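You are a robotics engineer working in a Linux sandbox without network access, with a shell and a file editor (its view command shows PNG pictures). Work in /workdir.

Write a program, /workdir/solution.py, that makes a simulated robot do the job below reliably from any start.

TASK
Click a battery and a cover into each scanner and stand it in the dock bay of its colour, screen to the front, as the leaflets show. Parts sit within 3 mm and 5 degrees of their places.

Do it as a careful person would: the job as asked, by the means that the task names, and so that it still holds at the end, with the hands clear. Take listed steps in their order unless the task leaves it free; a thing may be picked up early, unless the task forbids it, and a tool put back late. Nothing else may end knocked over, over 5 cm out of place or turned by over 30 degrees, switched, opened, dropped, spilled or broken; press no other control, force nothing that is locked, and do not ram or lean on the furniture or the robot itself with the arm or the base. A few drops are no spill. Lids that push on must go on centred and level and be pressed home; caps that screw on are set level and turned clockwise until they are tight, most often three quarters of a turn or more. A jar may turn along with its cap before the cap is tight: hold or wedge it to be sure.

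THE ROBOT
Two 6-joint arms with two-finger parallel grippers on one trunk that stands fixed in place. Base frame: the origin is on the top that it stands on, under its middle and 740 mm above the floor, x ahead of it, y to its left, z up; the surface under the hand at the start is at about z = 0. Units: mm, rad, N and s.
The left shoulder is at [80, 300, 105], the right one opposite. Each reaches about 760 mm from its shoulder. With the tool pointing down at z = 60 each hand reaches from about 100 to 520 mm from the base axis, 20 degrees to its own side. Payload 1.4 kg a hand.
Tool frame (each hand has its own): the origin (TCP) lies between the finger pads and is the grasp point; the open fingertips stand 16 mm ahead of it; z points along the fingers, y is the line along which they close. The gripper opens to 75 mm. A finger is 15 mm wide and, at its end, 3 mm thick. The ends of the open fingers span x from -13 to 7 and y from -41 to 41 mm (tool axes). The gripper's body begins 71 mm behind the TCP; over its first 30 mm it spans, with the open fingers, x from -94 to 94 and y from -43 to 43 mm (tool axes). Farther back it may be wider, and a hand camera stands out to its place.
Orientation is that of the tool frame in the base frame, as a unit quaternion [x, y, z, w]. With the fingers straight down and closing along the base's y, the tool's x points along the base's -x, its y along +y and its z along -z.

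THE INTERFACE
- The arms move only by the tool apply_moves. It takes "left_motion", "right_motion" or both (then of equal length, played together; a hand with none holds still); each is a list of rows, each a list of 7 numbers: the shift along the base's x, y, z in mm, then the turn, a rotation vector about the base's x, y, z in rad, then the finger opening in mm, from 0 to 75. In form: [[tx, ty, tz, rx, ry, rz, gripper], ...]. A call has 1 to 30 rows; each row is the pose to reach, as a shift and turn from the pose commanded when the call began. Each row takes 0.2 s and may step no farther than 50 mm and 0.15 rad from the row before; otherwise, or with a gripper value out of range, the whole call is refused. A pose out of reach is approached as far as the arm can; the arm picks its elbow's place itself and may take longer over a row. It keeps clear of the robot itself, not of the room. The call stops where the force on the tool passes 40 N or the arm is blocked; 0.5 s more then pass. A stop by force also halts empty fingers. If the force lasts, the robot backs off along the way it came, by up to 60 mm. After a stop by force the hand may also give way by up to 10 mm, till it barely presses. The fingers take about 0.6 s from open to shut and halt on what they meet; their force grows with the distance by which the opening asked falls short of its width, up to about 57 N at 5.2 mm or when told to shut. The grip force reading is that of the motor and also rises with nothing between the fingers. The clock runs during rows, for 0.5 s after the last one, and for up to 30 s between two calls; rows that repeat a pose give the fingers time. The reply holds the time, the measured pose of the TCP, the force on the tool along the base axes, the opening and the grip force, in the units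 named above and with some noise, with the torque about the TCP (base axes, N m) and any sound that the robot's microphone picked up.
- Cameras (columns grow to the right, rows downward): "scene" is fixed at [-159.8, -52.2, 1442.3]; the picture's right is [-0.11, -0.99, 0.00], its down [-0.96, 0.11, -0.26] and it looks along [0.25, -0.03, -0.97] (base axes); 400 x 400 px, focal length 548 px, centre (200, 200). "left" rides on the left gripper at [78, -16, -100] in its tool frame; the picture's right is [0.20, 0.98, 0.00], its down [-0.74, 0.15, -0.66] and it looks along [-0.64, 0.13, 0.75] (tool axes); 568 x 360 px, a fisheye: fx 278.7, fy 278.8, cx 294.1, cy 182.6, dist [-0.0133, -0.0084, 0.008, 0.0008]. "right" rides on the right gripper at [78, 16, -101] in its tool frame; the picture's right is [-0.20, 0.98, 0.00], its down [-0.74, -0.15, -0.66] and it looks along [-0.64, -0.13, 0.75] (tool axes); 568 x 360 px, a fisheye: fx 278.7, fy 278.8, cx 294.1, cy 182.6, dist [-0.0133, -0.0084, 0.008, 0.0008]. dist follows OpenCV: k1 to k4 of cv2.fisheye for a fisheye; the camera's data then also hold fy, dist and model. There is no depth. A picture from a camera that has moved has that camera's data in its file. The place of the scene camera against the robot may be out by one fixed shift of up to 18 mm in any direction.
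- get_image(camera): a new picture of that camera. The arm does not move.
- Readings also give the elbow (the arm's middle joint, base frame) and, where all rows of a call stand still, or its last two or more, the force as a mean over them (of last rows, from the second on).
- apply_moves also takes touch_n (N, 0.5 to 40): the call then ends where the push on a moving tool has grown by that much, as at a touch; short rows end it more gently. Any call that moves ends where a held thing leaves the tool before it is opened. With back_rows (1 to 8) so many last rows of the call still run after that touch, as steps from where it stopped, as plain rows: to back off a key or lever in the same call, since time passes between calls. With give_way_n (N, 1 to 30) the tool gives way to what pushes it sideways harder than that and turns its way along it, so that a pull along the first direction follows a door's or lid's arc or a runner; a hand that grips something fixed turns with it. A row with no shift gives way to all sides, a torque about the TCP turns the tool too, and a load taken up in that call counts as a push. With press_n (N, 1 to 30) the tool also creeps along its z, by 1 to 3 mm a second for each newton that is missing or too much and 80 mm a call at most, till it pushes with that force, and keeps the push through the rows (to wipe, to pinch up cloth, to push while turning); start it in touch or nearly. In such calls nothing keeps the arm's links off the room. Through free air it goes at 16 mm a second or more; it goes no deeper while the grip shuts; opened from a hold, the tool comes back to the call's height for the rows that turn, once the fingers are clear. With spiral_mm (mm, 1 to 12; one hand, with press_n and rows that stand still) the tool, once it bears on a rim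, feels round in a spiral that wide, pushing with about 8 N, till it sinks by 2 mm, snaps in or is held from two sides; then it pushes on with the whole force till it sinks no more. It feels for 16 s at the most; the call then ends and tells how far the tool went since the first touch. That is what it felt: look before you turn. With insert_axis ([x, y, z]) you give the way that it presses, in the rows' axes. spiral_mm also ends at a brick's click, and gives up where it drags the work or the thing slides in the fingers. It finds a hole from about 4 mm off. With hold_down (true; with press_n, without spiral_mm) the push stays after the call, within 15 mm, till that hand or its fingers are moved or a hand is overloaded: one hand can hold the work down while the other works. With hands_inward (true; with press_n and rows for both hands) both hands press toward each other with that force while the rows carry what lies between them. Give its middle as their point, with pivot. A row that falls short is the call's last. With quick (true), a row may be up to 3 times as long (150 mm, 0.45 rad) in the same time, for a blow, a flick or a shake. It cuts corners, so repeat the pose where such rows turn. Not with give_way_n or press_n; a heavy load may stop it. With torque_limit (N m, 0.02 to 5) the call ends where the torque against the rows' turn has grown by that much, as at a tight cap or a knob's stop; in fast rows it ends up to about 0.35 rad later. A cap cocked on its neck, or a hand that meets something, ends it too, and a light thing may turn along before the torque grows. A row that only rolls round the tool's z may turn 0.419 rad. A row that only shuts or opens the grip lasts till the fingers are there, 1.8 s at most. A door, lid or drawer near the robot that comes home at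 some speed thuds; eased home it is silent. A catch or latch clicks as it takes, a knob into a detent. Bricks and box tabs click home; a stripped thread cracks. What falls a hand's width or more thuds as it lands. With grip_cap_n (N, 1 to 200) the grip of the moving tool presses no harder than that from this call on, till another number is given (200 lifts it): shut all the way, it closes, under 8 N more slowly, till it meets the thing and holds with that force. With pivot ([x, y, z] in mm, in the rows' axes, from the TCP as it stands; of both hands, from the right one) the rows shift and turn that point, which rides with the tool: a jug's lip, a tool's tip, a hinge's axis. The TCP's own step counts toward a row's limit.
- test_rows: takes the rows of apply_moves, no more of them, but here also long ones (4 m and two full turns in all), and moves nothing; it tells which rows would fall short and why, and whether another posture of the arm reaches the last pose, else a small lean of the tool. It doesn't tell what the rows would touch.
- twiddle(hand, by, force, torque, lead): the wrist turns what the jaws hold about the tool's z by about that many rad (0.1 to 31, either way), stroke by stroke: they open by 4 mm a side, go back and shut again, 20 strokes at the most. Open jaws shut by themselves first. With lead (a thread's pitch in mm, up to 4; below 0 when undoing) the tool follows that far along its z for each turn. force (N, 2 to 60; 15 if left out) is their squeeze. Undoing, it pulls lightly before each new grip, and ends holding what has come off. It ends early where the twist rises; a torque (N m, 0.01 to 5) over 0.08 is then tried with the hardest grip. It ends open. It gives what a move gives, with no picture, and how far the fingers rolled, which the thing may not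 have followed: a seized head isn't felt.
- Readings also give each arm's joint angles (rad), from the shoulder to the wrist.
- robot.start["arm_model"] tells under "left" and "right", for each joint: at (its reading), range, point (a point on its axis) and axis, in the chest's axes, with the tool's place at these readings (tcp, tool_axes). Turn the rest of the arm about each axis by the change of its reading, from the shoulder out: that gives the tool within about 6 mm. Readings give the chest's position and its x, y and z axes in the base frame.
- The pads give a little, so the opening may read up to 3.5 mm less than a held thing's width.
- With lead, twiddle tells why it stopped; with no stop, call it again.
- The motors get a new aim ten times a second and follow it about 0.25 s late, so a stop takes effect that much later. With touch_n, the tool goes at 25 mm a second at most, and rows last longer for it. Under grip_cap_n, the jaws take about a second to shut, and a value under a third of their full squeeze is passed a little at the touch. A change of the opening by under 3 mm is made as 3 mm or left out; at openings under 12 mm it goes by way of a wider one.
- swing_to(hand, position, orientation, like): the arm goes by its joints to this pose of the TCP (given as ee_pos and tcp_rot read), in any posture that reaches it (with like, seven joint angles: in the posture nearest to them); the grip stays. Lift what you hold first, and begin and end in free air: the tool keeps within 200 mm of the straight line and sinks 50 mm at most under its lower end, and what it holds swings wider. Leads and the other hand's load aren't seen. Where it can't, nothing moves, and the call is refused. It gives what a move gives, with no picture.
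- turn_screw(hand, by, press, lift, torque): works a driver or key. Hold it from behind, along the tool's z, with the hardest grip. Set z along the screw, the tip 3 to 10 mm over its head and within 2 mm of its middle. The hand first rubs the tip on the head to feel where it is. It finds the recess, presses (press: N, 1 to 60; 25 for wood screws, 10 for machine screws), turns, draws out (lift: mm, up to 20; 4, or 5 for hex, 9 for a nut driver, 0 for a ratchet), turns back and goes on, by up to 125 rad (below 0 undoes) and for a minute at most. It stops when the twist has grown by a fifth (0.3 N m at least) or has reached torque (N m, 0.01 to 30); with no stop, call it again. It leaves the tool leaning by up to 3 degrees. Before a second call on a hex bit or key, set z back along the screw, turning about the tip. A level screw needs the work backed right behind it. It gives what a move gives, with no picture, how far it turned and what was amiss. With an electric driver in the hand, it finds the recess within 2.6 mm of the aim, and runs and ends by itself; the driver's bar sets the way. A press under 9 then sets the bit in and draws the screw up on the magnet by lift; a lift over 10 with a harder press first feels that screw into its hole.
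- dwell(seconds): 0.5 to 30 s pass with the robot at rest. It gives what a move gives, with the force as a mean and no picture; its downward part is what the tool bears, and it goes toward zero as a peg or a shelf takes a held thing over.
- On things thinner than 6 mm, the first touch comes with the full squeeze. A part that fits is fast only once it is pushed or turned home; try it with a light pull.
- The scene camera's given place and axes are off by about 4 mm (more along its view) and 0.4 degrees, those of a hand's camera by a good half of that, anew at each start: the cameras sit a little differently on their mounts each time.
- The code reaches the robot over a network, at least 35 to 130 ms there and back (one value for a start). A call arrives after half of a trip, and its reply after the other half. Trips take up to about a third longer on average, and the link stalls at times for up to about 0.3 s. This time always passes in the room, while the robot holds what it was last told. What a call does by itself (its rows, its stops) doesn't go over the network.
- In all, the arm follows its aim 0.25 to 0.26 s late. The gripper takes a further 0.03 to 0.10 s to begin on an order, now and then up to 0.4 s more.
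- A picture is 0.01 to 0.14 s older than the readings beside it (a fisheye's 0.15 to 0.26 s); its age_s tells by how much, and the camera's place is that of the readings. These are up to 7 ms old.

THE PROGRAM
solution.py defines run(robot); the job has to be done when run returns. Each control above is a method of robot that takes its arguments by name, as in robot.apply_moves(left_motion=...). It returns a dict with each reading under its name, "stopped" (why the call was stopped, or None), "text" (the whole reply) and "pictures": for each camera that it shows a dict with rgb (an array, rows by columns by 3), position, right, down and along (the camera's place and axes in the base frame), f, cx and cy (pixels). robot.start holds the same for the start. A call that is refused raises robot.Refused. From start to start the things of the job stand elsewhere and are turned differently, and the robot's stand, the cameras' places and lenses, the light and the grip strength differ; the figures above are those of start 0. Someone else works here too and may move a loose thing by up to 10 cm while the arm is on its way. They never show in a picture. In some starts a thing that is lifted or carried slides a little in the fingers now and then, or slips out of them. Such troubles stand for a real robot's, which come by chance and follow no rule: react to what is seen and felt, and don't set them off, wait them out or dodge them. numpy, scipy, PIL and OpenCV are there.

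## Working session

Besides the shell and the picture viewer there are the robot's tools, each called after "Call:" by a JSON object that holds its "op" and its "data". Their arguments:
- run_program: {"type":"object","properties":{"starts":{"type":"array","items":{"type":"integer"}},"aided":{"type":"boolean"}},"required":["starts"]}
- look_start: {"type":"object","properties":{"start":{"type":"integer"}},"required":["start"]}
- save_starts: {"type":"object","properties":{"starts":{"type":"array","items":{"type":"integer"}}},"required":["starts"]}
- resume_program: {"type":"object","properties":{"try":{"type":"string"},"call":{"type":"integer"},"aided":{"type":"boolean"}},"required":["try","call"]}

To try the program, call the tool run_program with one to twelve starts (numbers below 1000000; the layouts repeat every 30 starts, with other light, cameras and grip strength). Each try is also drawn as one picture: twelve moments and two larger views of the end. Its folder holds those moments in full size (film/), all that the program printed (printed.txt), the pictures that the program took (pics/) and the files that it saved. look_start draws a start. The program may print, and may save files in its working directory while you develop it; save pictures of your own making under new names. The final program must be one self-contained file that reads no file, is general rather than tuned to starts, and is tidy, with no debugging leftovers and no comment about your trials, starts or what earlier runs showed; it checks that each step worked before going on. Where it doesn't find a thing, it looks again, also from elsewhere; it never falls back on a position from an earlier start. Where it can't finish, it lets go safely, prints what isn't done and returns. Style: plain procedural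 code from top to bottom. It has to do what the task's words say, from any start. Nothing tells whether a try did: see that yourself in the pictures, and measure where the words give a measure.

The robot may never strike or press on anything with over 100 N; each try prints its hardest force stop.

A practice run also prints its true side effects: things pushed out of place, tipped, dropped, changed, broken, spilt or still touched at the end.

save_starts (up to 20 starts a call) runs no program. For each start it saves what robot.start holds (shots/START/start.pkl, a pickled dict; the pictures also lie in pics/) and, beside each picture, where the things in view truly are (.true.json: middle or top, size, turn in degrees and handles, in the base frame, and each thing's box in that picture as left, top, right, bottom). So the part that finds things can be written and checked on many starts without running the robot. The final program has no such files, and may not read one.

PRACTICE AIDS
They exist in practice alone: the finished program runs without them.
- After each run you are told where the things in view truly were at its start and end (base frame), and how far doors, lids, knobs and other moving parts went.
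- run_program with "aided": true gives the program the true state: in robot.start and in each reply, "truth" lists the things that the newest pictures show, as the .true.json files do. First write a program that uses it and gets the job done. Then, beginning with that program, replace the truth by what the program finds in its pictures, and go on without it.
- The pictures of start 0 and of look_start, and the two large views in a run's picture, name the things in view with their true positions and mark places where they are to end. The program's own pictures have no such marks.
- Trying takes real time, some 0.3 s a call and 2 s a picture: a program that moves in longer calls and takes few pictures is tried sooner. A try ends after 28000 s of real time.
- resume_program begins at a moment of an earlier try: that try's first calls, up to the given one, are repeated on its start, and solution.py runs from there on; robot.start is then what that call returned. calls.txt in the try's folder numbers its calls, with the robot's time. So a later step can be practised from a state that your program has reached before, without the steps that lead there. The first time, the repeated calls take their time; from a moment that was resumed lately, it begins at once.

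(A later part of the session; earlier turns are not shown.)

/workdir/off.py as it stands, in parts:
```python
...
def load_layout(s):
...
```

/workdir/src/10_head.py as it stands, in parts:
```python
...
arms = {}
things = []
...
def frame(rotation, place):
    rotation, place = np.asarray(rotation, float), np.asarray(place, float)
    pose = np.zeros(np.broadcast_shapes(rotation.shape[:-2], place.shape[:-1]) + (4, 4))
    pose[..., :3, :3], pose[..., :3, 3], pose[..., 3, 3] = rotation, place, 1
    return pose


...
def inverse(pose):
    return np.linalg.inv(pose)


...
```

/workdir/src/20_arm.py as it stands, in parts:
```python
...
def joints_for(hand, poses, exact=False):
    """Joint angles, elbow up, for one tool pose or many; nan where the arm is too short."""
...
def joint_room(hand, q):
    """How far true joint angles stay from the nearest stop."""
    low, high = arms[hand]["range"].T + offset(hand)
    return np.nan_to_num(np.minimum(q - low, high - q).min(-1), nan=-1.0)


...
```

```bash
cd /workdir && cat src/40_look.py
```

```text
# ---------------------------------------------------------------- keeping track

def slot_of(thing):
    return 30 + 3 * thing["slot"] + np.arange(3)


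def loosen(thing, place, angle, afresh=False):
    """Makes a thing's place and turn on the table less certain."""
    rows = slot_of(thing)
    if afresh:
        world["spread"][rows] = world["spread"][:, rows] = 0
    world["spread"][rows, rows] += np.square([place, place, angle])


def new_thing(kind, colour, pose):
    free = min(set(range(SLOTS)) - {thing["slot"] for thing in things})
    thing = {"kind": kind, "colour": colour, "pose": pose, "hand": None, "slot": free}
    loosen(thing, 40, 0.5, afresh=True)
    return thing


def forget(thing):
    things[:] = [other for other in things if other is not thing]


def prediction(hand, thing):
    """A thing's pose in a camera's frame, how that depends on all that is estimated, and its covariance."""
    pose, links = thing["pose"], np.zeros((6, len(world["spread"])))
    own_axes = np.kron(np.eye(2), pose[:3, :3].T)
    for name, sign in ((hand, -1), (thing["hand"], 1)):
        if name:
            rates = jacobian(name, true_joints(name), pose[:3, 3])
            links[:, arms[name]["first"]:][:, :15] += sign * own_axes @ np.c_[rates, rates, np.eye(6, 3)]
    noise = np.diag(np.square([0.1, 0.1, 0.15, 0.002, 0.002, 0.001]))
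    if thing["hand"]:
        noise = thing["grip spread"]
    else:
        links[:, slot_of(thing)] = own_axes[:, [0, 1, 5]]
    return inverse(eye_pose(hand)) @ pose, links, links @ world["spread"] @ links.T + noise


def correct(change):
    for hand in HANDS:
        arms[hand]["bias"] += change[arms[hand]["first"]:][:15]
    for thing in things:
        if thing["hand"]:
            thing["pose"] = tool_pose(thing["hand"]) @ thing["grip"]
        else:
            x, y, yaw = change[slot_of(thing)]
            thing["pose"] = frame(turn([0, 0, yaw]) @ thing["pose"][:3, :3], thing["pose"][:3, 3] + [x, y, 0])


def try_fit(picture, thing, guess=None):
    expected, links, spread = prediction(picture["hand"], thing)
    found = fit(picture, shape_of(thing), expected, spread, surroundings(picture, thing), guess)
    miss = untwist(inverse(expected) @ found["pose"])
    return dict(found, miss=miss, links=links, spread=spread, surprise=miss @ np.linalg.solve(spread, miss))


def convincing(found, share=0.35):
    return found["quality"] > 0.62 and found["share"] > share and found["surprise"] < 45


def take_in(thing, found):
    """Kalman update of the joints' offsets and of all places with one fit."""
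    prior = np.linalg.inv(found["spread"])
    gain = world["spread"] @ found["links"].T @ prior
    world["spread"] -= gain @ (found["spread"] - np.linalg.inv(prior + found["information"])) @ gain.T
    correct(gain @ found["miss"])
    thing.update(seen=world["looks"], lost=False)


# ---------------------------------------------------------------- finding things

def top_view(picture, height, grain):
    """Tones, less the table's, of a level plane as seen from above: x, y, the tones and where they are known."""
    eye = eye_pose(picture["hand"])
    x, y = np.meshgrid(np.arange(-20, 540, grain), eye[1, 3] + np.arange(-400, 400, grain), indexing="ij")
    points = np.stack([x, y, np.full(x.shape, height)], -1)
    seen = apply(inverse(eye), points)
    known = in_picture(picture, seen, 1) & (np.linalg.norm(seen, axis=-1) < 2.3 * (eye[2, 3] - height))
    for place, pieces in blinds(picture):
        for piece in pieces:
            known[known] = entry(piece, inverse(place)[:3, 3], seen[known] @ place[:3, :3]) > 1
    tone = sample(picture["tones"], project(picture, seen))
    plain = tone[known & (x > 100) & (x < 440) & (y < wall_y())]
    if len(plain) < 200:
        return x, y, tone, known & False
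    middle = np.median(plain, 0)
    plain = plain[(plain[:, 0] >= middle[0]) & (np.linalg.norm(plain[:, 1:] - middle[1:], axis=1) < 0.5)]
    return x, y, tone - (np.median(plain, 0) if len(plain) else middle), known


def blinds(picture):
    """What the picture's own hand, and what it holds, hide."""
    arm = arms[picture["hand"]]
    found = [(inverse(arm["mount"]), hand_shape(round(arm["gap"], 1), "hand")[:7])]
    return found + ([(inverse(arm["mount"]) @ arm["held"]["grip"], shape_of(arm["held"]))] if arm["held"] else [])


def likeness(tone, stuff):
    """From 0 to 1, how much tones, less the table's, look like this stuff."""
    strength = np.hypot(tone[..., 1], tone[..., 2])
    if stuff == "black":
        return np.clip((-0.3 - tone[..., 0]) / 0.2, 0, 1) * np.clip((1.1 - strength) / 0.3, 0, 1)
    if stuff == "grey":
        return np.clip((tone[..., 2] - 0.1) / 0.15, 0, 1) * np.clip((1.0 - strength) / 0.2, 0, 1)
    hue = (tones(PAINT[stuff]) - tones(PAINT["table"]))[1:]
    return np.clip((3 * tone[..., 1:] @ hue / np.linalg.norm(hue) - 2 * strength - 0.4) / 0.3, 0, 1)


def templates(kind, colour, x, y):
    """For points in a thing's own frame: each stuff, where it has to be, and where it must not be."""
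    def within(across, along, middle=0.0):
        return (np.abs(x - middle) < across) & (np.abs(y) < along)

    if kind == "dock":
        return [(name, within(36, 16, bay_x(name)), within(56, 45, bay_x(name)) & ~within(42, 30, bay_x(name)))
                for name in COLOURS]
    across, along = np.divide(SIZE[kind][:2], 2)
    body, ring = within(across - 1, along - 1), within(across + 16, along + 16) & ~within(across + 4, along + 4)
    if kind == "scanner":
        return [(colour, body & ~within(25, 36), ring | within(16, 26))]
    return [("black" if kind == "cover" else "grey", body, ring)]


def candidates(view, kind, colour):
    """The best matches (x, y, yaw) of a thing's template in a top view."""
    x, y, tone, known = view
    grain = x[1, 0] - x[0, 0]
    size = int((190 if kind == "dock" else np.hypot(*SIZE[kind][:2]) / 2 + 18) / grain)
    dx, dy = np.meshgrid(*[np.arange(-size, size + 1) * grain] * 2, indexing="ij")
    maps = {stuff: (likeness(tone, stuff) * known).astype(np.float32) for stuff, _, _ in templates(kind, colour, dx, dy)}
    if sum(layer.sum() for layer in maps.values()) * grain ** 2 < 900:
        return []
    yaws = np.radians(np.arange(-105, -74, 5) if kind == "dock" else np.arange(0, 180, 10))
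    scores = []
    for yaw in yaws:
        parts = templates(kind, colour, dx * np.cos(yaw) + dy * np.sin(yaw), dy * np.cos(yaw) - dx * np.sin(yaw))
        scores.append(np.mean([cv2.filter2D(maps[stuff], -1, yes / yes.sum() - no / no.sum(), borderType=cv2.BORDER_CONSTANT)
                               for stuff, yes, no in parts], 0))
    best, turned, found = np.max(scores, 0), np.argmax(scores, 0), []
    while len(found) < (7 if kind in SEAT else 2) and best.max() > (0.2 if kind == "dock" else 0.4):
        at = np.unravel_index(best.argmax(), best.shape)
        found.append((x[at], y[at], yaws[turned[at]]))
        best[np.hypot(x - x[at], y - y[at]) < 40] = 0
    return found


def taken(pose):
    """Whether a place lies on something that this look has already found."""
    others = [thing for thing in things if thing.get("seen") != world["looks"] and not thing.get("docked")]
    return any(block_distance(pose[None, :3, 3] + [0, 0, 8], *block)[0] < 8 for block in blocks(others))


def adopt(picture, kind, colour, seen):
    """Fits a candidate, given in the camera's frame, either way round. Takes it in as a known thing or a new one."""
    pose = eye_pose(picture["hand"]) @ seen
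    fresh = new_thing(kind, colour, flat(*pose[:2, 3], yaw_of(pose)))
    if taken(fresh["pose"]):
        return
    stale = [thing for thing in things if (thing["kind"], thing["colour"]) == (kind, colour) and not thing["hand"]
             and thing.get("seen") != world["looks"]]
    stale = sorted(stale, key=lambda thing: apart(thing["pose"], pose))[:1]
    kept, tries = list(things), []
    for thing in stale:
        forget(thing)
    for yaw in (0, np.pi) if kind in ("scanner", "battery") else (0,):
        tries.append(try_fit(picture, dict(fresh, pose=fresh["pose"] @ flat(0, 0, yaw), cover=colour and any(
            thing.get("cover") for thing in stale))))
    things[:] = kept
    best, *rivals = sorted(tries, key=lambda found: -found["quality"])
    if not convincing(best, 0.3 if kind == "dock" else 0.55) or any(best["quality"] < 0.08 + other["quality"] for other in rivals):
        return
    for thing in stale:
        for yaw in (0, np.pi) if kind == "cover" else (0,):
            found = try_fit(picture, thing, best["pose"] @ flat(0, 0, yaw))
            if convincing(found):
                return take_in(thing, found)
    pose = eye_pose(picture["hand"]) @ best["pose"]
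    fresh["pose"] = flat(*pose[:2, 3], yaw_of(pose))
    if stale and (kind not in SEAT or apart(stale[0]["pose"], pose) < 35):
        fresh = stale[0]
        fresh["pose"] = flat(*pose[:2, 3], yaw_of(pose))
        loosen(fresh, 40, 0.5, afresh=True)
    else:
        things.append(fresh)
    take_in(fresh, try_fit(picture, fresh, best["pose"]))


def recheck(picture, thing):
    """Fits a known thing where it is expected. Returns the fit, or None where that is no use."""
    expected, _, spread = prediction(picture["hand"], thing)
    reach = 190 if thing["kind"] == "dock" else SIZE[thing["kind"]][1] / 2
    ends = apply(expected, np.array([[0, 0, 0], [1, 0, 0], [-1, 0, 0], [0, 1, 0], [0, -1, 0]]) * reach)
    if np.trace(spread[:3, :3]) > 150 or not (in_picture(picture, ends) & (np.linalg.norm(ends, axis=1) < 420)).any():
        return None
    found = try_fit(picture, thing)
    if convincing(found):
        take_in(thing, found)
    return found


def grip_spread(grip, slid, rolled):
    """Covariance, in a held part's frame, of a grip that may have slid and rolled between the pads."""
    causes = np.kron(np.eye(2), grip[:3, :3].T)
    causes[:3, 3:] = grip[:3, :3].T @ np.cross(np.eye(3), grip[:3, 3] - [0, 0, 10]).T
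    causes = causes * [slid, 0.3, slid, 0.004 + rolled / 10, rolled, 0.004 + rolled / 10]
    return causes @ causes.T


def check_hold(picture):
    """Fits the held part's pose in the fingers."""
    arm = arms[picture["hand"]]
    thing, to_eye = arm["held"], inverse(arm["mount"])
    tries = [(thing["taken as"], 0.8, 0.015, 0)] + [(thing["grip"], 4, 0.12, roll) for roll in (0, 0.15, -0.15, 0.3, -0.3)]
    for grip, slid, rolled, roll in tries:
        spread = grip_spread(grip, slid, rolled)
        guess = to_eye @ shift(z=10) @ twist([0, 0, 0, 0, roll, 0]) @ shift(z=-10) @ thing["grip"]
        found = fit(picture, shape_of(thing), to_eye @ grip, spread, surroundings(picture, thing), guess, (14, 8, 4, 2))
        miss = untwist(inverse(to_eye @ grip) @ found["pose"])
        if found["quality"] > 0.62 and miss @ np.linalg.solve(spread, miss) < 30:
            thing["grip"] = arm["mount"] @ found["pose"]
            thing["pose"] = tool_pose(picture["hand"]) @ thing["grip"]
            if slid > 1:
                thing["taken as"] = thing["grip"]
            return
    raise Trouble("the %s is not seen in the fingers" % thing["kind"])


def look_at(hand, target):
    """Takes a picture and fits the held part and the target. Looks round the picture where the target has moved."""
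    picture = take_picture(hand)
    if arms[hand]["held"]:
        check_hold(picture)
    if target["kind"] != "dock":
        loosen(target, 0.6, 0.006)
    found = try_fit(picture, target)
    if convincing(found, 0.2):
        return take_in(target, found)
    if not target["hand"]:
        survey(picture)
    if target["seen"] != world["looks"]:
        lose(target)


def lose(thing):
    thing["lost"] = True
    raise Trouble("the %s is not where it was" % thing["kind"])


def look_around(hand):
    picture = take_picture(hand)
    if arms[hand]["held"]:
        check_hold(picture)
    elif arms[hand]["gap"] > 40:
        fit_mount(picture)
    survey(picture)


def survey(picture):
    """Checks all known things in a picture, and finds new or moved ones."""
    hand = picture["hand"]
    for kind, colour in [("scanner", colour) for colour in COLOURS] + [("dock", None), ("cover", None), ("battery", None)]:
        known = [thing for thing in things if (thing["kind"], thing["colour"]) == (kind, colour)]
        fits = [None if thing["hand"] or thing.get("docked") else recheck(picture, thing) for thing in known]
        settled = any(thing["hand"] or thing.get("docked") or thing.get("seen") == world["looks"] for thing in known)
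        if kind in SEAT or not settled:
            to_eye = inverse(eye_pose(hand))
            view = top_view(picture, {"scanner": 12, "dock": 30, "cover": 7, "battery": 12}[kind], 3.0)
            for x, y, yaw in candidates(view, kind, colour):
                adopt(picture, kind, colour, to_eye @ flat(x, y, yaw))
        for thing, found in zip(known, fits):
            gone = found and found["share"] > 0.8 and found["quality"] < 0.4
            if kind in SEAT and not thing["hand"] and thing["seen"] != world["looks"] and (gone or taken(thing["pose"])):
                forget(thing)
```

```bash
cd /workdir && cat src/50_plan.py src/60_act.py dev_log.py dev_x5.py off.py
```

```text
# ---------------------------------------------------------------- choosing grips and places

def grip_for(kind, yaw, tilt, along=0.0):
    """A part's pose in the tool frame when the fingers take it from above, with their lowest corner at TIP_HEIGHT."""
    tool = pointing([0, 0, 0], yaw, tilt)
    tips = apply(tool, [(6.1, 0, 17), (-7.2, 0, 17)])
    pad = apply(tool, [(-1.5, 0, 12)])[0]
    return inverse(shift(-pad[0], along - pad[1], TIP_HEIGHT[kind] - tips[:, 2].min()) @ tool)


@lru_cache(None)
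def grips(kind):
    """Ways to hold a part, the best first: cost, grip, opening for the approach, and whether it serves for fitting."""
    width, length, _ = SIZE[kind]
    found = []
    for yaw in (90, -90, 0, 180) if kind == "battery" else (90, -90):
        across = width if yaw % 180 else length
        for tilt in (0, 12, -12, 24, -24, 35, -35):
            for along in (0, -22, 22) if kind == "scanner" else (0,):
                for spare in (18, 11):
                    cost = abs(tilt) / 12 + abs(along) / 30 + (yaw % 180 == 0) + 1.5 * (spare < 15) + 0.2 * (yaw < 0)
                    found.append({"cost": cost, "grip": grip_for(kind, *np.radians([yaw, tilt]), along),
                                  "opening": across + spare, "width": across, "fits": abs(tilt) <= 12 and yaw % 180 != 0})
    return sorted(found, key=lambda way: way["cost"])


def room_at(hand, tools, opening, skip=(), load=None):
    """For each tool pose, the room round the arm there and a little above it; negative where it is out of reach."""
    tools = np.reshape(tools, (-1, 4, 4))
    room = np.full(len(tools), 99.0)
    for height in (0, 35):
        q = joints_for(hand, shift(z=height) @ tools)
        room[joint_room(hand, q) < (0.0 if height else 0.05)] = -99
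        for some in np.array_split(np.flatnonzero(room > 0), len(room) // 300 + 1):
            if len(some):
                room[some] = np.minimum(room[some], clearance(hand, q[some], opening, load, skip, partner=False))
    return room


def picks(thing, pose=None, hands=HANDS):
    """The hands and grips that can take a thing as it lies, with their cost, the best first."""
    pose, found = thing["pose"] if pose is None else pose, []
    for hand in hands:
        for way in grips(thing["kind"]):
            tool = pose @ inverse(way["grip"])
            room = room_at(hand, tool, way["opening"], [thing])[0]
            if room > 2.5:
                cost = way["cost"] + max(0, 8 - room) / 2 + max(0, 0.2 - joint_room(hand, joints_for(hand, tool))) * 10
                found.append((cost, hand, way))
    return sorted(found, key=lambda pick: pick[0])


def seat_of(scanner_pose, kind):
    return scanner_pose @ shift(z=SEAT[kind])


def fitting_ways(scanner, kind):
    """The hands and grips with which a part can be put into a scanner as it lies."""
    seat = seat_of(scanner["pose"], kind)
    turns = (0, np.pi) if kind == "cover" else (0,)
    return [(hand, way) for hand in HANDS for way in grips(kind) if way["fits"] and any(
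        room_at(hand, seat @ flat(0, 0, yaw) @ inverse(way["grip"]), way["width"] + 10, [scanner])[0] > 2.5 for yaw in turns)]


def table_spots(xs, ys, yaws):
    x, y, yaw = [part.ravel() for part in np.meshgrid(xs, ys, np.radians(yaws))]
    return frame(turn(np.outer(yaw, [0, 0, 1])), np.c_[x, y, 0 * x])


def room_on_table(thing, spots, skip=()):
    """For each spot, how far a thing that lay there would stay from everything else."""
    balls = load_balls(thing["kind"])
    centres = apply(spots, balls[:, :3])
    gaps = [block_distance(centres, *block) for block in blocks([thing, *skip])]
    gaps += [np.linalg.norm(centres[..., :2], axis=-1) - 110, leaflet_distance(centres) - 30, wall_y() - 120 - centres[..., 1]]
    gaps += [np.linalg.norm(centres[..., :2] - arms[hand]["point"][0, :2], axis=-1) - 130 for hand in HANDS]
    return (np.min(gaps, 0) - balls[:, 3]).min(1)


def plan_move(thing, spots, costs):
    """The hand, grip and spot that bring a thing to a cheap one of these spots, or else a good step toward it."""
    options = picks(thing)
    free = room_on_table(thing, spots)
    costs = np.where(free > 12, costs + np.maximum(0, 25 - free) / 8, np.inf)
    if not options or not np.isfinite(costs).any():
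        return []
    goal = spots[costs.argmin()]
    for direct in (True, False):
        if not direct:
            spots = table_spots(range(170, 381, 30), range(-420, 421, 35), range(0, 360, 20))
            free = room_on_table(thing, spots)
            turned = np.abs(np.angle((spots[:, 0, 0] + 1j * spots[:, 1, 0]) / (goal[0, 0] + 1j * goal[1, 0])))
            costs = np.where(free > 22, np.linalg.norm(spots[:, :2, 3] - goal[:2, 3], axis=1) / 50 + 2 * turned, np.inf)
        order = np.argsort(costs)[:min(np.isfinite(costs).sum(), 1200)]
        plans = []
        for cost, hand, way in options[:12]:
            tools = spots[order] @ inverse(way["grip"])
            near = np.flatnonzero(joint_room(hand, joints_for(hand, tools)) > 0.12)[:150]
            fine = near[room_at(hand, tools[near], way["opening"], [thing]) > 6] if len(near) else near
            if len(fine):
                plans.append((cost + costs[order[fine[0]]], hand, way, spots[order[fine[0]]]))
        if plans:
            return [plan[1:] for plan in sorted(plans, key=lambda plan: plan[0])]
    return []


# ---------------------------------------------------------------- searching

def park(hand):
    """Takes a hand out of the other's way."""
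    home = pointing([255, SIDE[hand] * 315, 165], 0, 0.1)
    if distance(tool_pose(hand), home) > 30:
        travel(hand, home)


def go_to(hand, goal, skip=()):
    """Travels to a tool pose, with the other hand parked first where it is near."""
    other = OTHER[hand]
    if not arms[other]["held"] and (apart(tool_pose(other), goal) < 330 or SIDE[other] * tool_pose(other)[1, 3] < 150):
        if SIDE[other] * goal[1, 3] < 150:
            park(other)
    travel(hand, goal, skip)


def covered_by(hand, tools, cells):
    """For tool poses, which points on the table their camera shows well."""
    seen = apply(inverse(tools @ arms[hand]["mount"]), cells)
    column, row = np.moveaxis(project(world["lens"][hand], seen), -1, 0)
    return (seen[..., 2] > 0) & (np.abs(column - 290) < 205) & (row > 35) & (row < 140) & (np.linalg.norm(seen, axis=-1) < 400)


def search(done, near=None):
    """Looks from the places that show the most of the table not yet seen, till done() holds."""
    cells = table_spots(range(70, 471, 25), range(-600, 601, 25), [0])[:, :3, 3]
    unseen = np.ones(len(cells))
    if near is not None:
        unseen = 0.01 + np.exp(-0.5 * (np.linalg.norm(cells[:, :2] - near[:2, 3], axis=1) / 80) ** 2)
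    views = table_spots(range(180, 381, 50), range(-520, 521, 65), range(-140, 141, 35)) @ pointing([0, 0, 150])
    fresh = {hand: joint_room(hand, joints_for(hand, views)) > 0.07 for hand in HANDS}
    shown = {hand: covered_by(hand, views, cells) for hand in HANDS}
    for _ in range(24):
        if done():
            return True
        dock = find("dock")
        worth = unseen * (np.abs(cells[:, 1] - (dock["pose"][1, 3] if dock else 0)) < (470 if dock else 300))
        worth[cells[:, 0] > 380] *= 1 if dock else 3
        options = []
        for hand in (hand for hand in HANDS if not arms[hand]["held"]):
            usable = np.flatnonzero(fresh[hand] & (SIDE[hand] * views[:, 1, 3] > -20))
            q = joints_for(hand, views[usable])
            clear = clearance(hand, q, 75, partner=False) > 15
            gains = shown[hand][usable] @ worth * clear / (1 + 0.12 * np.abs(q - true_joints(hand)).max(1))
            options.append((gains.max(), hand, usable[gains.argmax()]))
        _, hand, best = max(options)
        fresh[hand][best] = False
        try:
            if arms[hand]["opening"] < 75:
                set_fingers(hand, 75)
            go_to(hand, views[best])
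        except Trouble:
            continue
        look_around(hand)
        unseen[shown[hand][best]] *= 0.15
    return done()


# ---------------------------------------------------------------- handling

def servo(hand, target, goal, within, tries=4):
    """Looks and corrects till the tool is within some mm of the pose that goal() gives."""
    for _ in range(tries):
        look_at(hand, target)
        miss = distance(tool_pose(hand), goal())
        if miss < within:
            return
        if miss > 25:
            raise Trouble("the %s has moved" % target["kind"])
        if miss > 5:
            checked(slide(hand, goal()))
        nudge(hand, goal(), 0.7 * within)


def close_on(hand, thing, width):
    """Shuts the fingers and, if they hold the thing, ties it to the hand."""
    grip = inverse(tool_pose(hand)) @ thing["pose"]
    set_fingers(hand, 0)
    if abs(arms[hand]["gap"] - width + 1.5) > 4:
        set_fingers(hand, min(75, width + 18))
        raise Trouble("the fingers missed the %s" % thing["kind"])
    across = max((sign * grip[:3, k] for k in (0, 1) for sign in (1, -1)), key=lambda axis: axis[1])
    grip = frame(turn(np.cross(across, [0, 1, 0])), [0, 0, 0]) @ grip
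    grip = shift(y=-apply(grip, [[0, 0, 10]])[0, 1]) @ grip
    thing.update({"hand": hand, "grip": grip, "taken as": grip, "width": width})
    arms[hand]["held"] = thing


def let_go(hand, opening):
    thing = arms[hand]["held"]
    relax(hand)
    thing["hand"] = arms[hand]["held"] = None
    set_fingers(hand, opening)
    return thing


def rise(hand, height):
    """Lifts the tool by up to this height, as far as the arm can."""
    path = straight(hand, tool_pose(hand), shift(z=height) @ tool_pose(hand), step=5.0)
    path = path[np.minimum.accumulate(joint_room(hand, path)) > -0.02]
    if len(path):
        checked(follow(hand, path, 14.0))


def pick_up(hand, thing, way):
    def above(height):
        return shift(z=height) @ thing["pose"] @ inverse(way["grip"])

    go_to(hand, above(35 + (thing["kind"] == "scanner") * 10))
    set_fingers(hand, way["opening"])
    look_around(hand)
    if not any(thing is other for other in things) or room_at(hand, above(0), way["opening"], [thing])[0] < 1:
        raise Trouble("the %s cannot be taken as planned" % thing["kind"])
    servo(hand, thing, lambda: above(30), 3)
    checked(slide(hand, above(0)))
    servo(hand, thing, lambda: above(0), 1.2, tries=2)
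    close_on(hand, thing, way["width"])
    rise(hand, 35)
    check_hold(take_picture(hand))


def put_down(hand, spot):
    thing = arms[hand]["held"]

    def above(height):
        return shift(z=height) @ spot @ inverse(thing["grip"])

    go_to(hand, above(35), [thing])
    look_around(hand)
    if room_on_table(thing, spot[None])[0] < 3:
        raise Trouble("the place for the %s is no longer free" % thing["kind"])
    checked(slide(hand, above(4)))
    nudge(hand, above(3), 1.5)
    checked(slide(hand, above(-1), 4.0, free=False))
    let_go(hand, min(75, thing["width"] + 14))
    thing["pose"] = flat(*thing["pose"][:2, 3], yaw_of(thing["pose"]))
    loosen(thing, 2.5, 0.04, afresh=True)
    rise(hand, 40)
    look_at(hand, thing)




# ---- dev hooks
import pickle, copy, time, traceback, os
np.set_printoptions(precision=2, suppress=True, linewidth=200)
OUT = open('out.txt', 'w', buffering=1); DEPTH = [0]; CALLS = [0]; NOW = [0.]; LAST = {}
T0 = time.time(); QLOG = []
def say(*a): print(f'{CALLS[0]:4d} {NOW[0]:4.0f} {time.time() - T0:4.0f}', ' ' * DEPTH[0], *a, file=OUT)
def brief(a):
    if isinstance(a, dict): return (a.get('colour') or '') + a['kind'] + str(a['pose'][:2, 3].round()) if 'kind' in a else 'pic' if 'rgb' in a else 'way%.1f' % a.get('cost', 0)
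    if isinstance(a, np.ndarray): return str(a[:3, 3].round()) if a.shape == (4, 4) else 'arr'
    return 'fn' if callable(a) else str(a)[:30] if not isinstance(a, (list, tuple)) else '[..]'
def traced(name):
    f = globals()[name]
    def g(*a, **k):
        say(name, *map(brief, a)); DEPTH[0] += 1
        try: return f(*a, **k)
        except Trouble as e:
            if not hasattr(e, 'said'): say('TROUBLE', e); e.said = 1
            raise
        finally: DEPTH[0] -= 1
    globals()[name] = g
class Spy:
    def __init__(s, r): s.r = r; s.start = r.start; s.Refused = r.Refused
    def __getattr__(s, n):
        def f(**k):
            CALLS[0] += 1; r = getattr(s.r, n)(**k); NOW[0] = r.get('t', NOW[0])
            if 'truth' in r: LAST['truth'] = r['truth']
            if n == 'apply_moves':
                LAST['reply'] = r
                if r['stopped']: say('STOP', r['stopped'])
                for line in r['text'].split('\n'):
                    if any(w in line.lower() for w in ('sound', 'click', 'thud', 'heard')): say('SOUND', line)
            if n == 'test_rows':
                for key in r:
                    if 'fall short' in key: say('REFUSED', str(r[key])[:150])
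            return r
        return f
_take = take_picture
def take_picture(hand):
    p = _take(hand); os.makedirs('snap', exist_ok=True)
    pickle.dump((hand, {k: v for k, v in p.items() if k not in ('soft', 'tones')}, arms, things, {k: v for k, v in world.items() if k not in ('robot', 'lens')}), open(f'snap/{CALLS[0]}.pkl', 'wb'))
    return p
_fit = fit
def fit(picture, pieces, expected, spread, others, guess=None, reaches=(10, 6, 3, 2)):
    f = LAST['fit'] = _fit(picture, pieces, expected, spread, others, guess, reaches); return f
_look_at = look_at
def look_at(hand, target):
    b = inverse(tool_pose(hand)) @ target['pose']
    try: _look_at(hand, target); QLOG.append(('look', hand, arms[hand]['q'].copy(), true_joints(hand), inverse(tool_pose(hand)) @ target['pose'], target['slot']))
    finally: say('look', brief(target), 'q%.2f s%.2f' % (LAST['fit']['quality'], LAST['fit']['share']), 'change', untwist(inverse(b) @ inverse(tool_pose(hand)) @ target['pose']) * [1, 1, 1, 57, 57, 57])
_hold = check_hold
def check_hold(picture):
    t = arms[picture['hand']]['held']; b = t['grip']
    try: _hold(picture)
    finally: say('hold', 'q%.2f s%.2f' % (LAST['fit']['quality'], LAST['fit']['share']), 'gap', arms[picture['hand']]['gap'], 'change', untwist(inverse(b) @ t['grip']) * [1, 1, 1, 57, 57, 57])
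_nudge = nudge
def nudge(hand, goal, within):
    d, c = distance(tool_pose(hand), goal), CALLS[0]; _nudge(hand, goal, within)
    say('nudge %.1f -> %.1f in %d' % (d, distance(tool_pose(hand), goal), CALLS[0] - c), untwist(inverse(goal) @ tool_pose(hand)) * [1, 1, 1, 57, 57, 57])
_survey = survey
def survey(picture):
    n = len(things); _survey(picture)
    say('survey', picture['hand'], n, '->', len(things), ''.join((t['colour'] or t['kind'].upper())[0] for t in things if t.get('seen') == world['looks']))
def setup(robot):
    world.update(robot=Spy(robot), spread=np.zeros((30 + 3 * SLOTS,) * 2), looks=0, clicks=0, lens=robot.start['pictures'])
    for h in HANDS: set_up_arm(h, robot.start)
for _n in 'search travel servo pick_up put_down close_on let_go'.split(): traced(_n)
_note = note_joints
def note_joints(hand, q, commanded=0.0, plan=None):
    _note(hand, q, commanded, plan); QLOG.append(('q', hand, q, commanded, plan, arms[hand]['play'].copy(), arms[hand].get('force'), bool(arms[hand]['held'])))
def tr(name):
    return [(t['centre'],t['yaw'],t.get('tilt')) for t in LAST.get('truth',[]) if name in t['name'] and abs(t['centre'][1]-world['sc']['pose'][1,3])<30 and abs(t['centre'][0]-world['sc']['pose'][0,3])<30]
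def fit_part(hand,part,scanner):
    kind=part['kind']; arm=arms[hand]
    turns=[flat(0,0,y) for y in ((0,np.pi) if kind=='cover' else (0,))]
    T=max(turns,key=lambda T: joint_room(hand,joints_for(hand,seat_of(scanner['pose'],kind)@T@inverse(part['grip']))))
    def above(h): return shift(z=h)@seat_of(scanner['pose'],kind)@T@inverse(part['grip'])
    def rel(): return untwist(inverse(seat_of(scanner['pose'],kind)@T)@tool_pose(hand)@part['grip'])*[1,1,1,57,57,57]
    go_to(hand,above(35))
    servo(hand,scanner,lambda:above(30),3)
    checked(slide(hand,above(14)))
    servo(hand,scanner,lambda:above(13),0.7,tries=5)
    say('rel',rel(),arm['force'])
    slide(hand,above(4),4.0,free=False); look_at(hand,scanner); say('rel',rel(),'F',arm['force'],tr(kind),tr('parcel scanner'))
    c=world['clicks']
    for k in range(9):
        r=push(hand,above(0),4.0); b=rel(); look_at(hand,scanner); say('push',k,b,'rel',rel(),'F',arm['force'],'lead',arm['play']*1000,'tau',jacobian(hand,true_joints(hand)).T[:,:3]@arm['force']/1000,tr(kind),tr('parcel scanner'))
        if r['stopped'] or world['clicks']>c: say(r['text']); break
    relax(hand); say('relaxed',rel(),arm['force'])
    let_go(hand,part['width']+10); forget(part); scanner[kind]=True
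    rise(hand,30); look_at(hand,scanner); say(tr(kind),tr('parcel scanner'))
def run(robot):
    setup(robot)
    try:
        search(lambda: len(things)>=13)
        sc=world['sc']=min([t for t in things if t['kind']=='scanner'],key=lambda t:abs(t['pose'][1,3]))
        for kind in ('battery','cover'):
            W=fitting_ways(sc,kind)
            O=sorted([(c,h,w,t) for t in things if t['kind']==kind for c,h,w in picks(t) if any(h==a and w is b for a,b in W)],key=lambda o:o[0])
            c,h,w,t=O[0]
            pick_up(h,t,w); fit_part(h,t,sc)
    except Exception: traceback.print_exc(file=OUT)
    pickle.dump(QLOG,open('q.pkl','wb'))
"""offline helpers"""
import glob,pickle,json,sys,time
exec(''.join(open(f).read() for f in sorted(glob.glob('/workdir/src/*.py'))))
np.set_printoptions(precision=2,suppress=True,linewidth=170)
def truth(s):
    T=[]
    for c in ('scene','left','right'):
        for t in json.load(open(f'/workdir/shots/{s%30}/pics/000_{c}.true.json'))['things']:
            k={'parcel scanner':'scanner','scanner battery':'battery','battery cover':'cover'}.get(t['name'])
            if k and not any(np.allclose(t['centre'],u[1]) for u in T): T.append((k,np.array(t['centre']),t['yaw']))
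    return T
def overlay(picture,scale=2,only=None):
    im=cv2.resize((255*(picture['rgb']/255.)**.7).astype(np.uint8),None,fx=scale,fy=scale,interpolation=cv2.INTER_CUBIC)
    for t in things:
        o=outline(picture,shape_of(t),inverse(eye_pose(picture['hand']))@t['pose'],surroundings(picture,t))
        if len(o['points'])==0: continue
        f,q=match(picture,o,2)
        for uv,f,q in zip(o['pixels'],f,q):
            cv2.circle(im,tuple(((uv+.5)*scale*4-2).astype(int)),4,(0,255,0) if abs(f)<0.7 and q>.5 else (255,255,0) if abs(f)<1.3 and q>.5 else (255,0,255),-1,cv2.LINE_AA,2)
    return np.ascontiguousarray(im[::-1,::-1,::-1])
def tile(ims,cols,out):
    ims=list(ims)
    while len(ims)%cols: ims.append(ims[0]*0)
    cv2.imwrite(out,np.vstack([np.hstack(ims[r:r+cols]) for r in range(0,len(ims),cols)]))
def load_layout(s):
    st=pickle.load(open(f'/workdir/shots/{s}/start.pkl','rb')); things.clear()
    world.update(spread=np.zeros((30+3*SLOTS,)*2),looks=0)
    for h in HANDS: set_up_arm(h,st)
    T=truth(s); sc=sorted([t for t in T if t[0]=='scanner'],key=lambda t:-t[1][1])
    for t,c in zip(sc,('green','red','blue','yellow')): things.append(new_thing('scanner',c,flat(*t[1][:2],np.radians(t[2]))))
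    for t in T:
        if t[0]!='scanner': things.append(new_thing(t[0],None,flat(*t[1][:2],np.radians(t[2]))))
    L={tuple(t['centre']) for c in ('scene','left','right') for t in json.load(open(f'/workdir/shots/{s}/pics/000_{c}.true.json'))['things'] if t['name']=='leaflet'}
    m=np.mean(list(L),0); things.append(new_thing('dock',None,flat(411 if m[0]<580 else 465,m[1],-np.pi/2)))
    return st
```

```bash
cd /workdir && ls; ls runs | tail -20; ls runs/010_start7; ls tmp; cat start0/pics/000_scene.true.json 2>/dev/null | head -c 3000; ls shots/0/pics; grep -v -e nudge -e ' hold ' runs/010_start7/out.txt | cut -c1-200 | head -80
```

```text
ba.py
ba2.py
base_x.py
cam.py
dev_log.py
dev_survey.py
dev_x5.py
fba.py
fr.py
fr2.py
kerr.py
kin.py
mont.py
off.py
out.txt
pics
runs
selfc.py
sh.py
shots
solution.py
src
start0
tmp
vis.py
x1.py
x2.py
x3.py
x4.py
002_start1
004_start0
005_start0
005_start14
005_start3
006_start5
007_start5
008_start1
008_start10
008_start2
008_start4
008_start5
008_start7
009_start7
010_start2
010_start7
calls.txt
film
film.png
out.txt
pics
printed.txt
q.pkl
snap
solution.py
a.png
b.png
ba0.pkl
ba1.pkl
ba2.pkl
c.png
cl.py
cl2.py
m.png
m0.png
m1.png
m2.png
s0.png
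t1.py
t2.py
t3.py
t3b.py
t4.py
t5.py
t6.py
t7.py
t8.py
t9.py
tri.py
truetool.pkl
wall.png
wall.py
000_left.json
000_left.png
000_left.true.json
000_right.json
000_right.png
000_right.true.json
000_scene.json
000_scene.png
000_scene.true.json
   0    0    0  search fn
   0    0    0   travel left [330. 130. 150.] [..]
   3    3    4   survey left 0 -> 5 gDBBB
   3    3    4   travel left [255. 315. 165.]
   5    7    6   travel right [ 330. -260.  150.] [..]
   8    9   10   survey right 5 -> 10 gDrybCC
   8    9   10   travel right [ 230. -325.  150.] [..]
  11   12   13   survey right 10 -> 11 DrybCCC
  11   12   13   travel left [230.  65. 150.] [..]
  14   15   17   survey left 11 -> 11 gDBBBrb
  14   15   17   travel left [280. 325. 150.] [..]
  17   19   21   survey left 11 -> 12 BB
  17   19   21   travel right [230. -65. 150.] [..]
  20   23   25   survey right 12 -> 12 gDBryb
  20   23   25   travel right [ 180. -455.  150.] [..]
  24   33   33   survey right 12 -> 12 
  24   33   33   travel left [280. 195. 150.] [..]
  27   35   36   survey left 12 -> 12 BBBB
  27   35   36   travel right [ 280. -260.  150.] [..]
  30   39   40   survey right 12 -> 13 yCCCC
  30   39   40  pick_up left battery[245. 188.] way0.0
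  30   39   40   travel left [243. 188.  62.] [..]
  34   45   46   survey left 13 -> 13 gBr
  34   45   46   servo left battery[244. 187.] fn 3
  35   45   47    look battery[244. 188.] q0.72 s1.00 change [-0.17  0.09  0.11  0.01  0.02  0.07]
  37   48   48    look battery[244. 187.] q0.72 s1.00 change [ 0.3  -0.94 -0.13 -0.12 -0.01 -0.06]
  38   49   49   servo left battery[244. 187.] fn 1.2
  39   49   50    look battery[244. 187.] q0.76 s1.00 change [ 0.54 -0.3   0.58  0.08 -0.1   0.05]
  46   55   54    look battery[244. 187.] q0.76 s1.00 change [ 0.11  0.43  0.51  0.11 -0.05  0.04]
  46   55   54   close_on left battery[244. 187.] 36
  49   58   58  travel right [ 255. -315.  165.]
  51   63   63  travel left [266. -11.  72.] [..]
  53   66   65  servo left redscanner[269. -10.] fn 3
  54   66   66   look redscanner[269. -11.] q1.00 s0.50 change [ 1.96 -2.57  2.27 -0.17 -0.39 -0.22]
  57   68   69   look redscanner[269. -11.] q1.00 s0.51 change [ 0.85  0.11  0.85  0.02 -0.17 -0.05]
  58   69   71  servo left redscanner[269. -11.] fn 0.7
  59   69   72   look redscanner[269. -11.] q0.99 s0.52 change [ 0.56 -1.53  0.51 -0.12 -0.09 -0.12]
  66   75   79   look redscanner[269. -11.] q1.00 s0.53 change [ 1.33 -0.76  1.21 -0.04 -0.21 -0.04]
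  73   81   86   look redscanner[269. -11.] q0.99 s0.53 change [-0.05  0.07  0.23 -0.03 -0.03  0.02]
  75   82   88   look redscanner[269. -11.] q0.99 s0.53 change [-0.23 -0.32  0.21 -0.04 -0.01  0.  ]
  75   82   88  rel [-0.07  0.34 12.52 -0.09  0.2   0.13] [-3.1  2.5 -1.3]
  77   84   91  look redscanner[269. -11.] q1.00 s0.52 change [ 0.96  0.51  0.61  0.09 -0.15 -0.01]
  77   84   91  rel [ 0.02 -0.48  7.71 -0.   -0.02  0.11] F [ 2.2 -1.   5.4] [([269.0, -10.0, 26.0], -81.0, 0)] [([269.0, -10.0, 14.0], -81.0, 0)]
  79   86   93  look redscanner[269. -11.] q1.00 s0.54 change [ 0.23  0.12  0.31  0.04 -0.01 -0.1 ]
  79   86   93  push 0 [ 0.23 -0.32  6.29  0.02 -0.08 -0.11] rel [-0.02 -0.43  6.02 -0.03 -0.07 -0.01] F [ 0.2 -0.2  7.1] lead [  9.03  33.21  30.06 -25.94   9.6   -8.57] tau [-0.02 -2.5  -1.66  0.1  
  81   87   96  look redscanner[268. -11.] q1.00 s0.54 change [-0.05 -0.09 -0.18  0.04 -0.   -0.01]
  81   87   96  push 1 [-0.09 -0.47  5.24 -0.03 -0.09 -0.04] rel [-0.04 -0.37  5.4  -0.04 -0.09 -0.03] F [ 0.2  0.5 10.5] lead [  9.06  49.53  39.   -33.03  23.11  -7.8 ] tau [-0.17 -3.66 -2.26  0.31 
  83   89   99  look redscanner[269. -11.] q0.96 s0.54 change [ 0.14  0.13  0.15  0.06 -0.05  0.01]
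  83   89   99  push 2 [ 0.1  -0.29  4.83 -0.01 -0.15 -0.03] rel [-0.03 -0.4   4.68 -0.03 -0.1  -0.05] F [-1.1 -0.1 14.6] lead [  9.49  67.44  44.97 -38.08  38.15  -6.88] tau [ 0.36 -5.07 -3.06  0.5  
  85   91  101  look redscanner[269. -11.] q0.94 s0.54 change [ 0.09  0.01  0.27  0.04 -0.08  0.  ]
  85   91  101  push 3 [ 0.04 -0.38  4.04 -0.03 -0.1  -0.05] rel [-0.03 -0.38  3.78 -0.08 -0.03 -0.06] F [-0.4 -0.2 18.2] lead [  7.38  82.88  54.29 -45.32  53.47  -6.74] tau [ 0.16 -6.36 -4.01  0.47 
  86   92  103  SOUND heard: snap
  87   92  104  look redscanner[268. -11.] q1.00 s0.54 change [ 0.13  0.14  0.45  0.08 -0.09 -0.02]
  87   92  104  push 4 [ 0.07 -0.35  0.68 -0.13  0.05 -0.06] rel [-0.05 -0.49  0.39  0.05  0.15 -0.05] F [-0.8  0.6 19.5] lead [  7.69  94.29  57.01 -44.13  70.06  -6.87] tau [ 0.12 -6.75 -4.01  0.73 
  87   92  104  t: 92.3
left_ee_pos: [265.5, -7.6, 37.8]
left_tcp_rot: [-0.105, 0.994, -0.005, -0.031]
left_contact_force: [-0.8, 0.6, 19.5]
left_moment: [-0.19, -0.34, 0.05]
left_finger_gap: 35.0
left_finger_force: 58.4
left_joint angles: [0.852, 0.515, 0.0, 1.536, 1.119, 1.515, 1.063]
left_elbow: [159.1, 187.0, 334.9]
right_ee_pos: [259.5, -315.4, 166.8]
right_tcp_rot: [-0.005, 0.997, 0.006, 0.083]
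right_contact_force: [-1.5, 0.6, -0.8]
right_moment: [-0.03, 0.01, -0.08]
right_finger_gap: 74.9
right_finger_force: 0.0
right_joint angles: [-0.08, -0.241, 0.0, 1.854, 1.365, 1.543, -0.087]
right_elbow: [17.1, -296.9, 360.9]
left joints allow a turn about the tool's z of: [3.316, -0.873]
chest position: [-0.0, 0.1, 104.9]
chest axes: [[1.0, 0.0, 0.0002], [0.0, 1.0, 0.0], [-0.0002, 0.0, 1.0]]
heard: snap
  88   94  106  relaxed [ 0.3  -0.94  0.71 -0.07  0.02 -0.1 ] [-0.4  0.3  3.8]
  88   94  106  let_go left 46
  91   97  109  look redscanner[268. -12.] q0.94 s0.76 change [ 3.56 -2.18  2.66 -0.08 -0.57 -0.09]
  91   97  109  [([269.0, -12.0, 19.0], -82.0, 0)] [([269.0, -12.0, 14.0], -81.0, 0)]
  91   97  110  pick_up right cover[ 232. -438.] way0.0
```

View /workdir/start0/pics/000_scene.png

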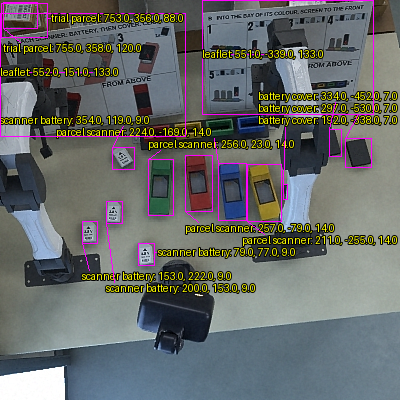

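```bash
cd /workdir && cat > tmp/t10.py <<'EOF'
exec(open('/workdir/off.py').read())
st=load_layout(0)
print(arms['left']['range'], arms['left']['point'], arms['left']['square'])
def grip_b(phi,h,zc=9.):
    z=np.array([0,-np.sin(phi),np.cos(phi)]); x=np.array([0,-np.cos(phi),-np.sin(phi)]); y=np.cross(z,x)
    return inverse(frame(np.c_[x,y,z],np.array([0,h,zc])-8*z))
def upright(x,y,z): return frame(np.array([[0,0,1],[1,0,0],[0,1,0.]]),[x-9,y,z+75])
for h in (30,45):
  for phi in (45,55,65,70,75,80):
    G=grip_b(np.radians(phi),h)
    s=''
    for x in (405,435,465):
        ys=np.arange(-300,450,10)
        ok=np.ones(len(ys),bool)
        for z in (12,55):
            T=np.array([upright(x,y,z)@inverse(G) for y in ys])
            q=joints_for('left',T); ok&=joint_room('left',q)>0.08
            ok&=np.nan_to_num(q[:,2],nan=-9)>-9
        s+=f' x={x}: y {ys[ok].min() if ok.any() else None}..{ys[ok].max() if ok.any() else None} n{ok.sum()}'
    print(h,phi,s, joints_for('left',upright(465,0,55)@inverse(G)))
D=[]
for s in range(30):
    load_layout(s); D.append(things[-1]['pose'][:2,3])
print(np.array(D).round().tolist())
EOF
python3 tmp/t10.py
```

```text
[[-2.58  3.02]
 [-1.54  2.06]
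 [ 0.03  3.05]
 [-1.54  1.54]
 [ 0.03  3.11]
 [-2.06  2.06]] [[ 60.  300.   64.2]
 [ 80.  299.8 105.1]
 [192.  298.6 344.2]
 [444.  296.  354.7]
 [482.8 295.7 280.3]
 [443.  295.6 245.4]] [0.   0.44 1.33 1.38 1.57 0.  ]
30 45  x=405: y -120..440 n57 x=435: y -100..440 n55 x=465: y -80..440 n53 [0.76 0.47 1.2  0.84 2.08 0.6 ]
30 55  x=405: y -80..440 n53 x=435: y -60..440 n51 x=465: y -30..440 n48 [0.72 0.65 0.84 1.16 1.96 0.62]
30 65  x=405: y -20..440 n47 x=435: y 0..440 n45 x=465: y 30..440 n42 [nan nan nan nan nan nan]
30 70  x=405: y 20..440 n43 x=435: y 50..440 n40 x=465: y 80..440 n37 [nan nan nan nan nan nan]
30 75  x=405: y 70..440 n38 x=435: y 110..440 n34 x=465: y 160..440 n29 [nan nan nan nan nan nan]
30 80  x=405: y 150..440 n30 x=435: y 220..380 n17 x=465: y None..None n0 [nan nan nan nan nan nan]
45 45  x=405: y -110..440 n56 x=435: y -90..440 n54 x=465: y -70..440 n52 [0.76 0.48 1.12 0.91 2.08 0.6 ]
45 55  x=405: y -60..440 n51 x=435: y -40..440 n49 x=465: y -20..440 n47 [0.72 0.69 0.71 1.25 1.96 0.62]
45 65  x=405: y 0..440 n45 x=435: y 30..440 n42 x=465: y 60..440 n39 [nan nan nan nan nan nan]
45 70  x=405: y 50..440 n40 x=435: y 80..440 n37 x=465: y 120..440 n33 [nan nan nan nan nan nan]
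45 75  x=405: y 110..440 n34 x=435: y 150..440 n30 x=465: y 240..360 n13 [nan nan nan nan nan nan]
45 80  x=405: y 240..360 n13 x=435: y None..None n0 x=465: y None..None n0 [nan nan nan nan nan nan]
[[411.0, -94.0], [411.0, -110.0], [465.0, -114.0], [465.0, -47.0], [465.0, -137.0], [465.0, -76.0], [465.0, -8.0], [465.0, -55.0], [465.0, 144.0], [465.0, 128.0], [465.0, -162.0], [465.0, 46.0], [465.0, 138.0], [465.0, -52.0], [465.0, 38.0], [411.0, -22.0], [465.0, -172.0], [465.0, -82.0], [465.0, -16.0], [465.0, 106.0], [465.0, -118.0], [465.0, -83.0], [465.0, -62.0], [465.0, 56.0], [465.0, -18.0], [465.0, -180.0], [465.0, -18.0], [465.0, -106.0], [411.0, -16.0], [465.0, 155.0]]
```

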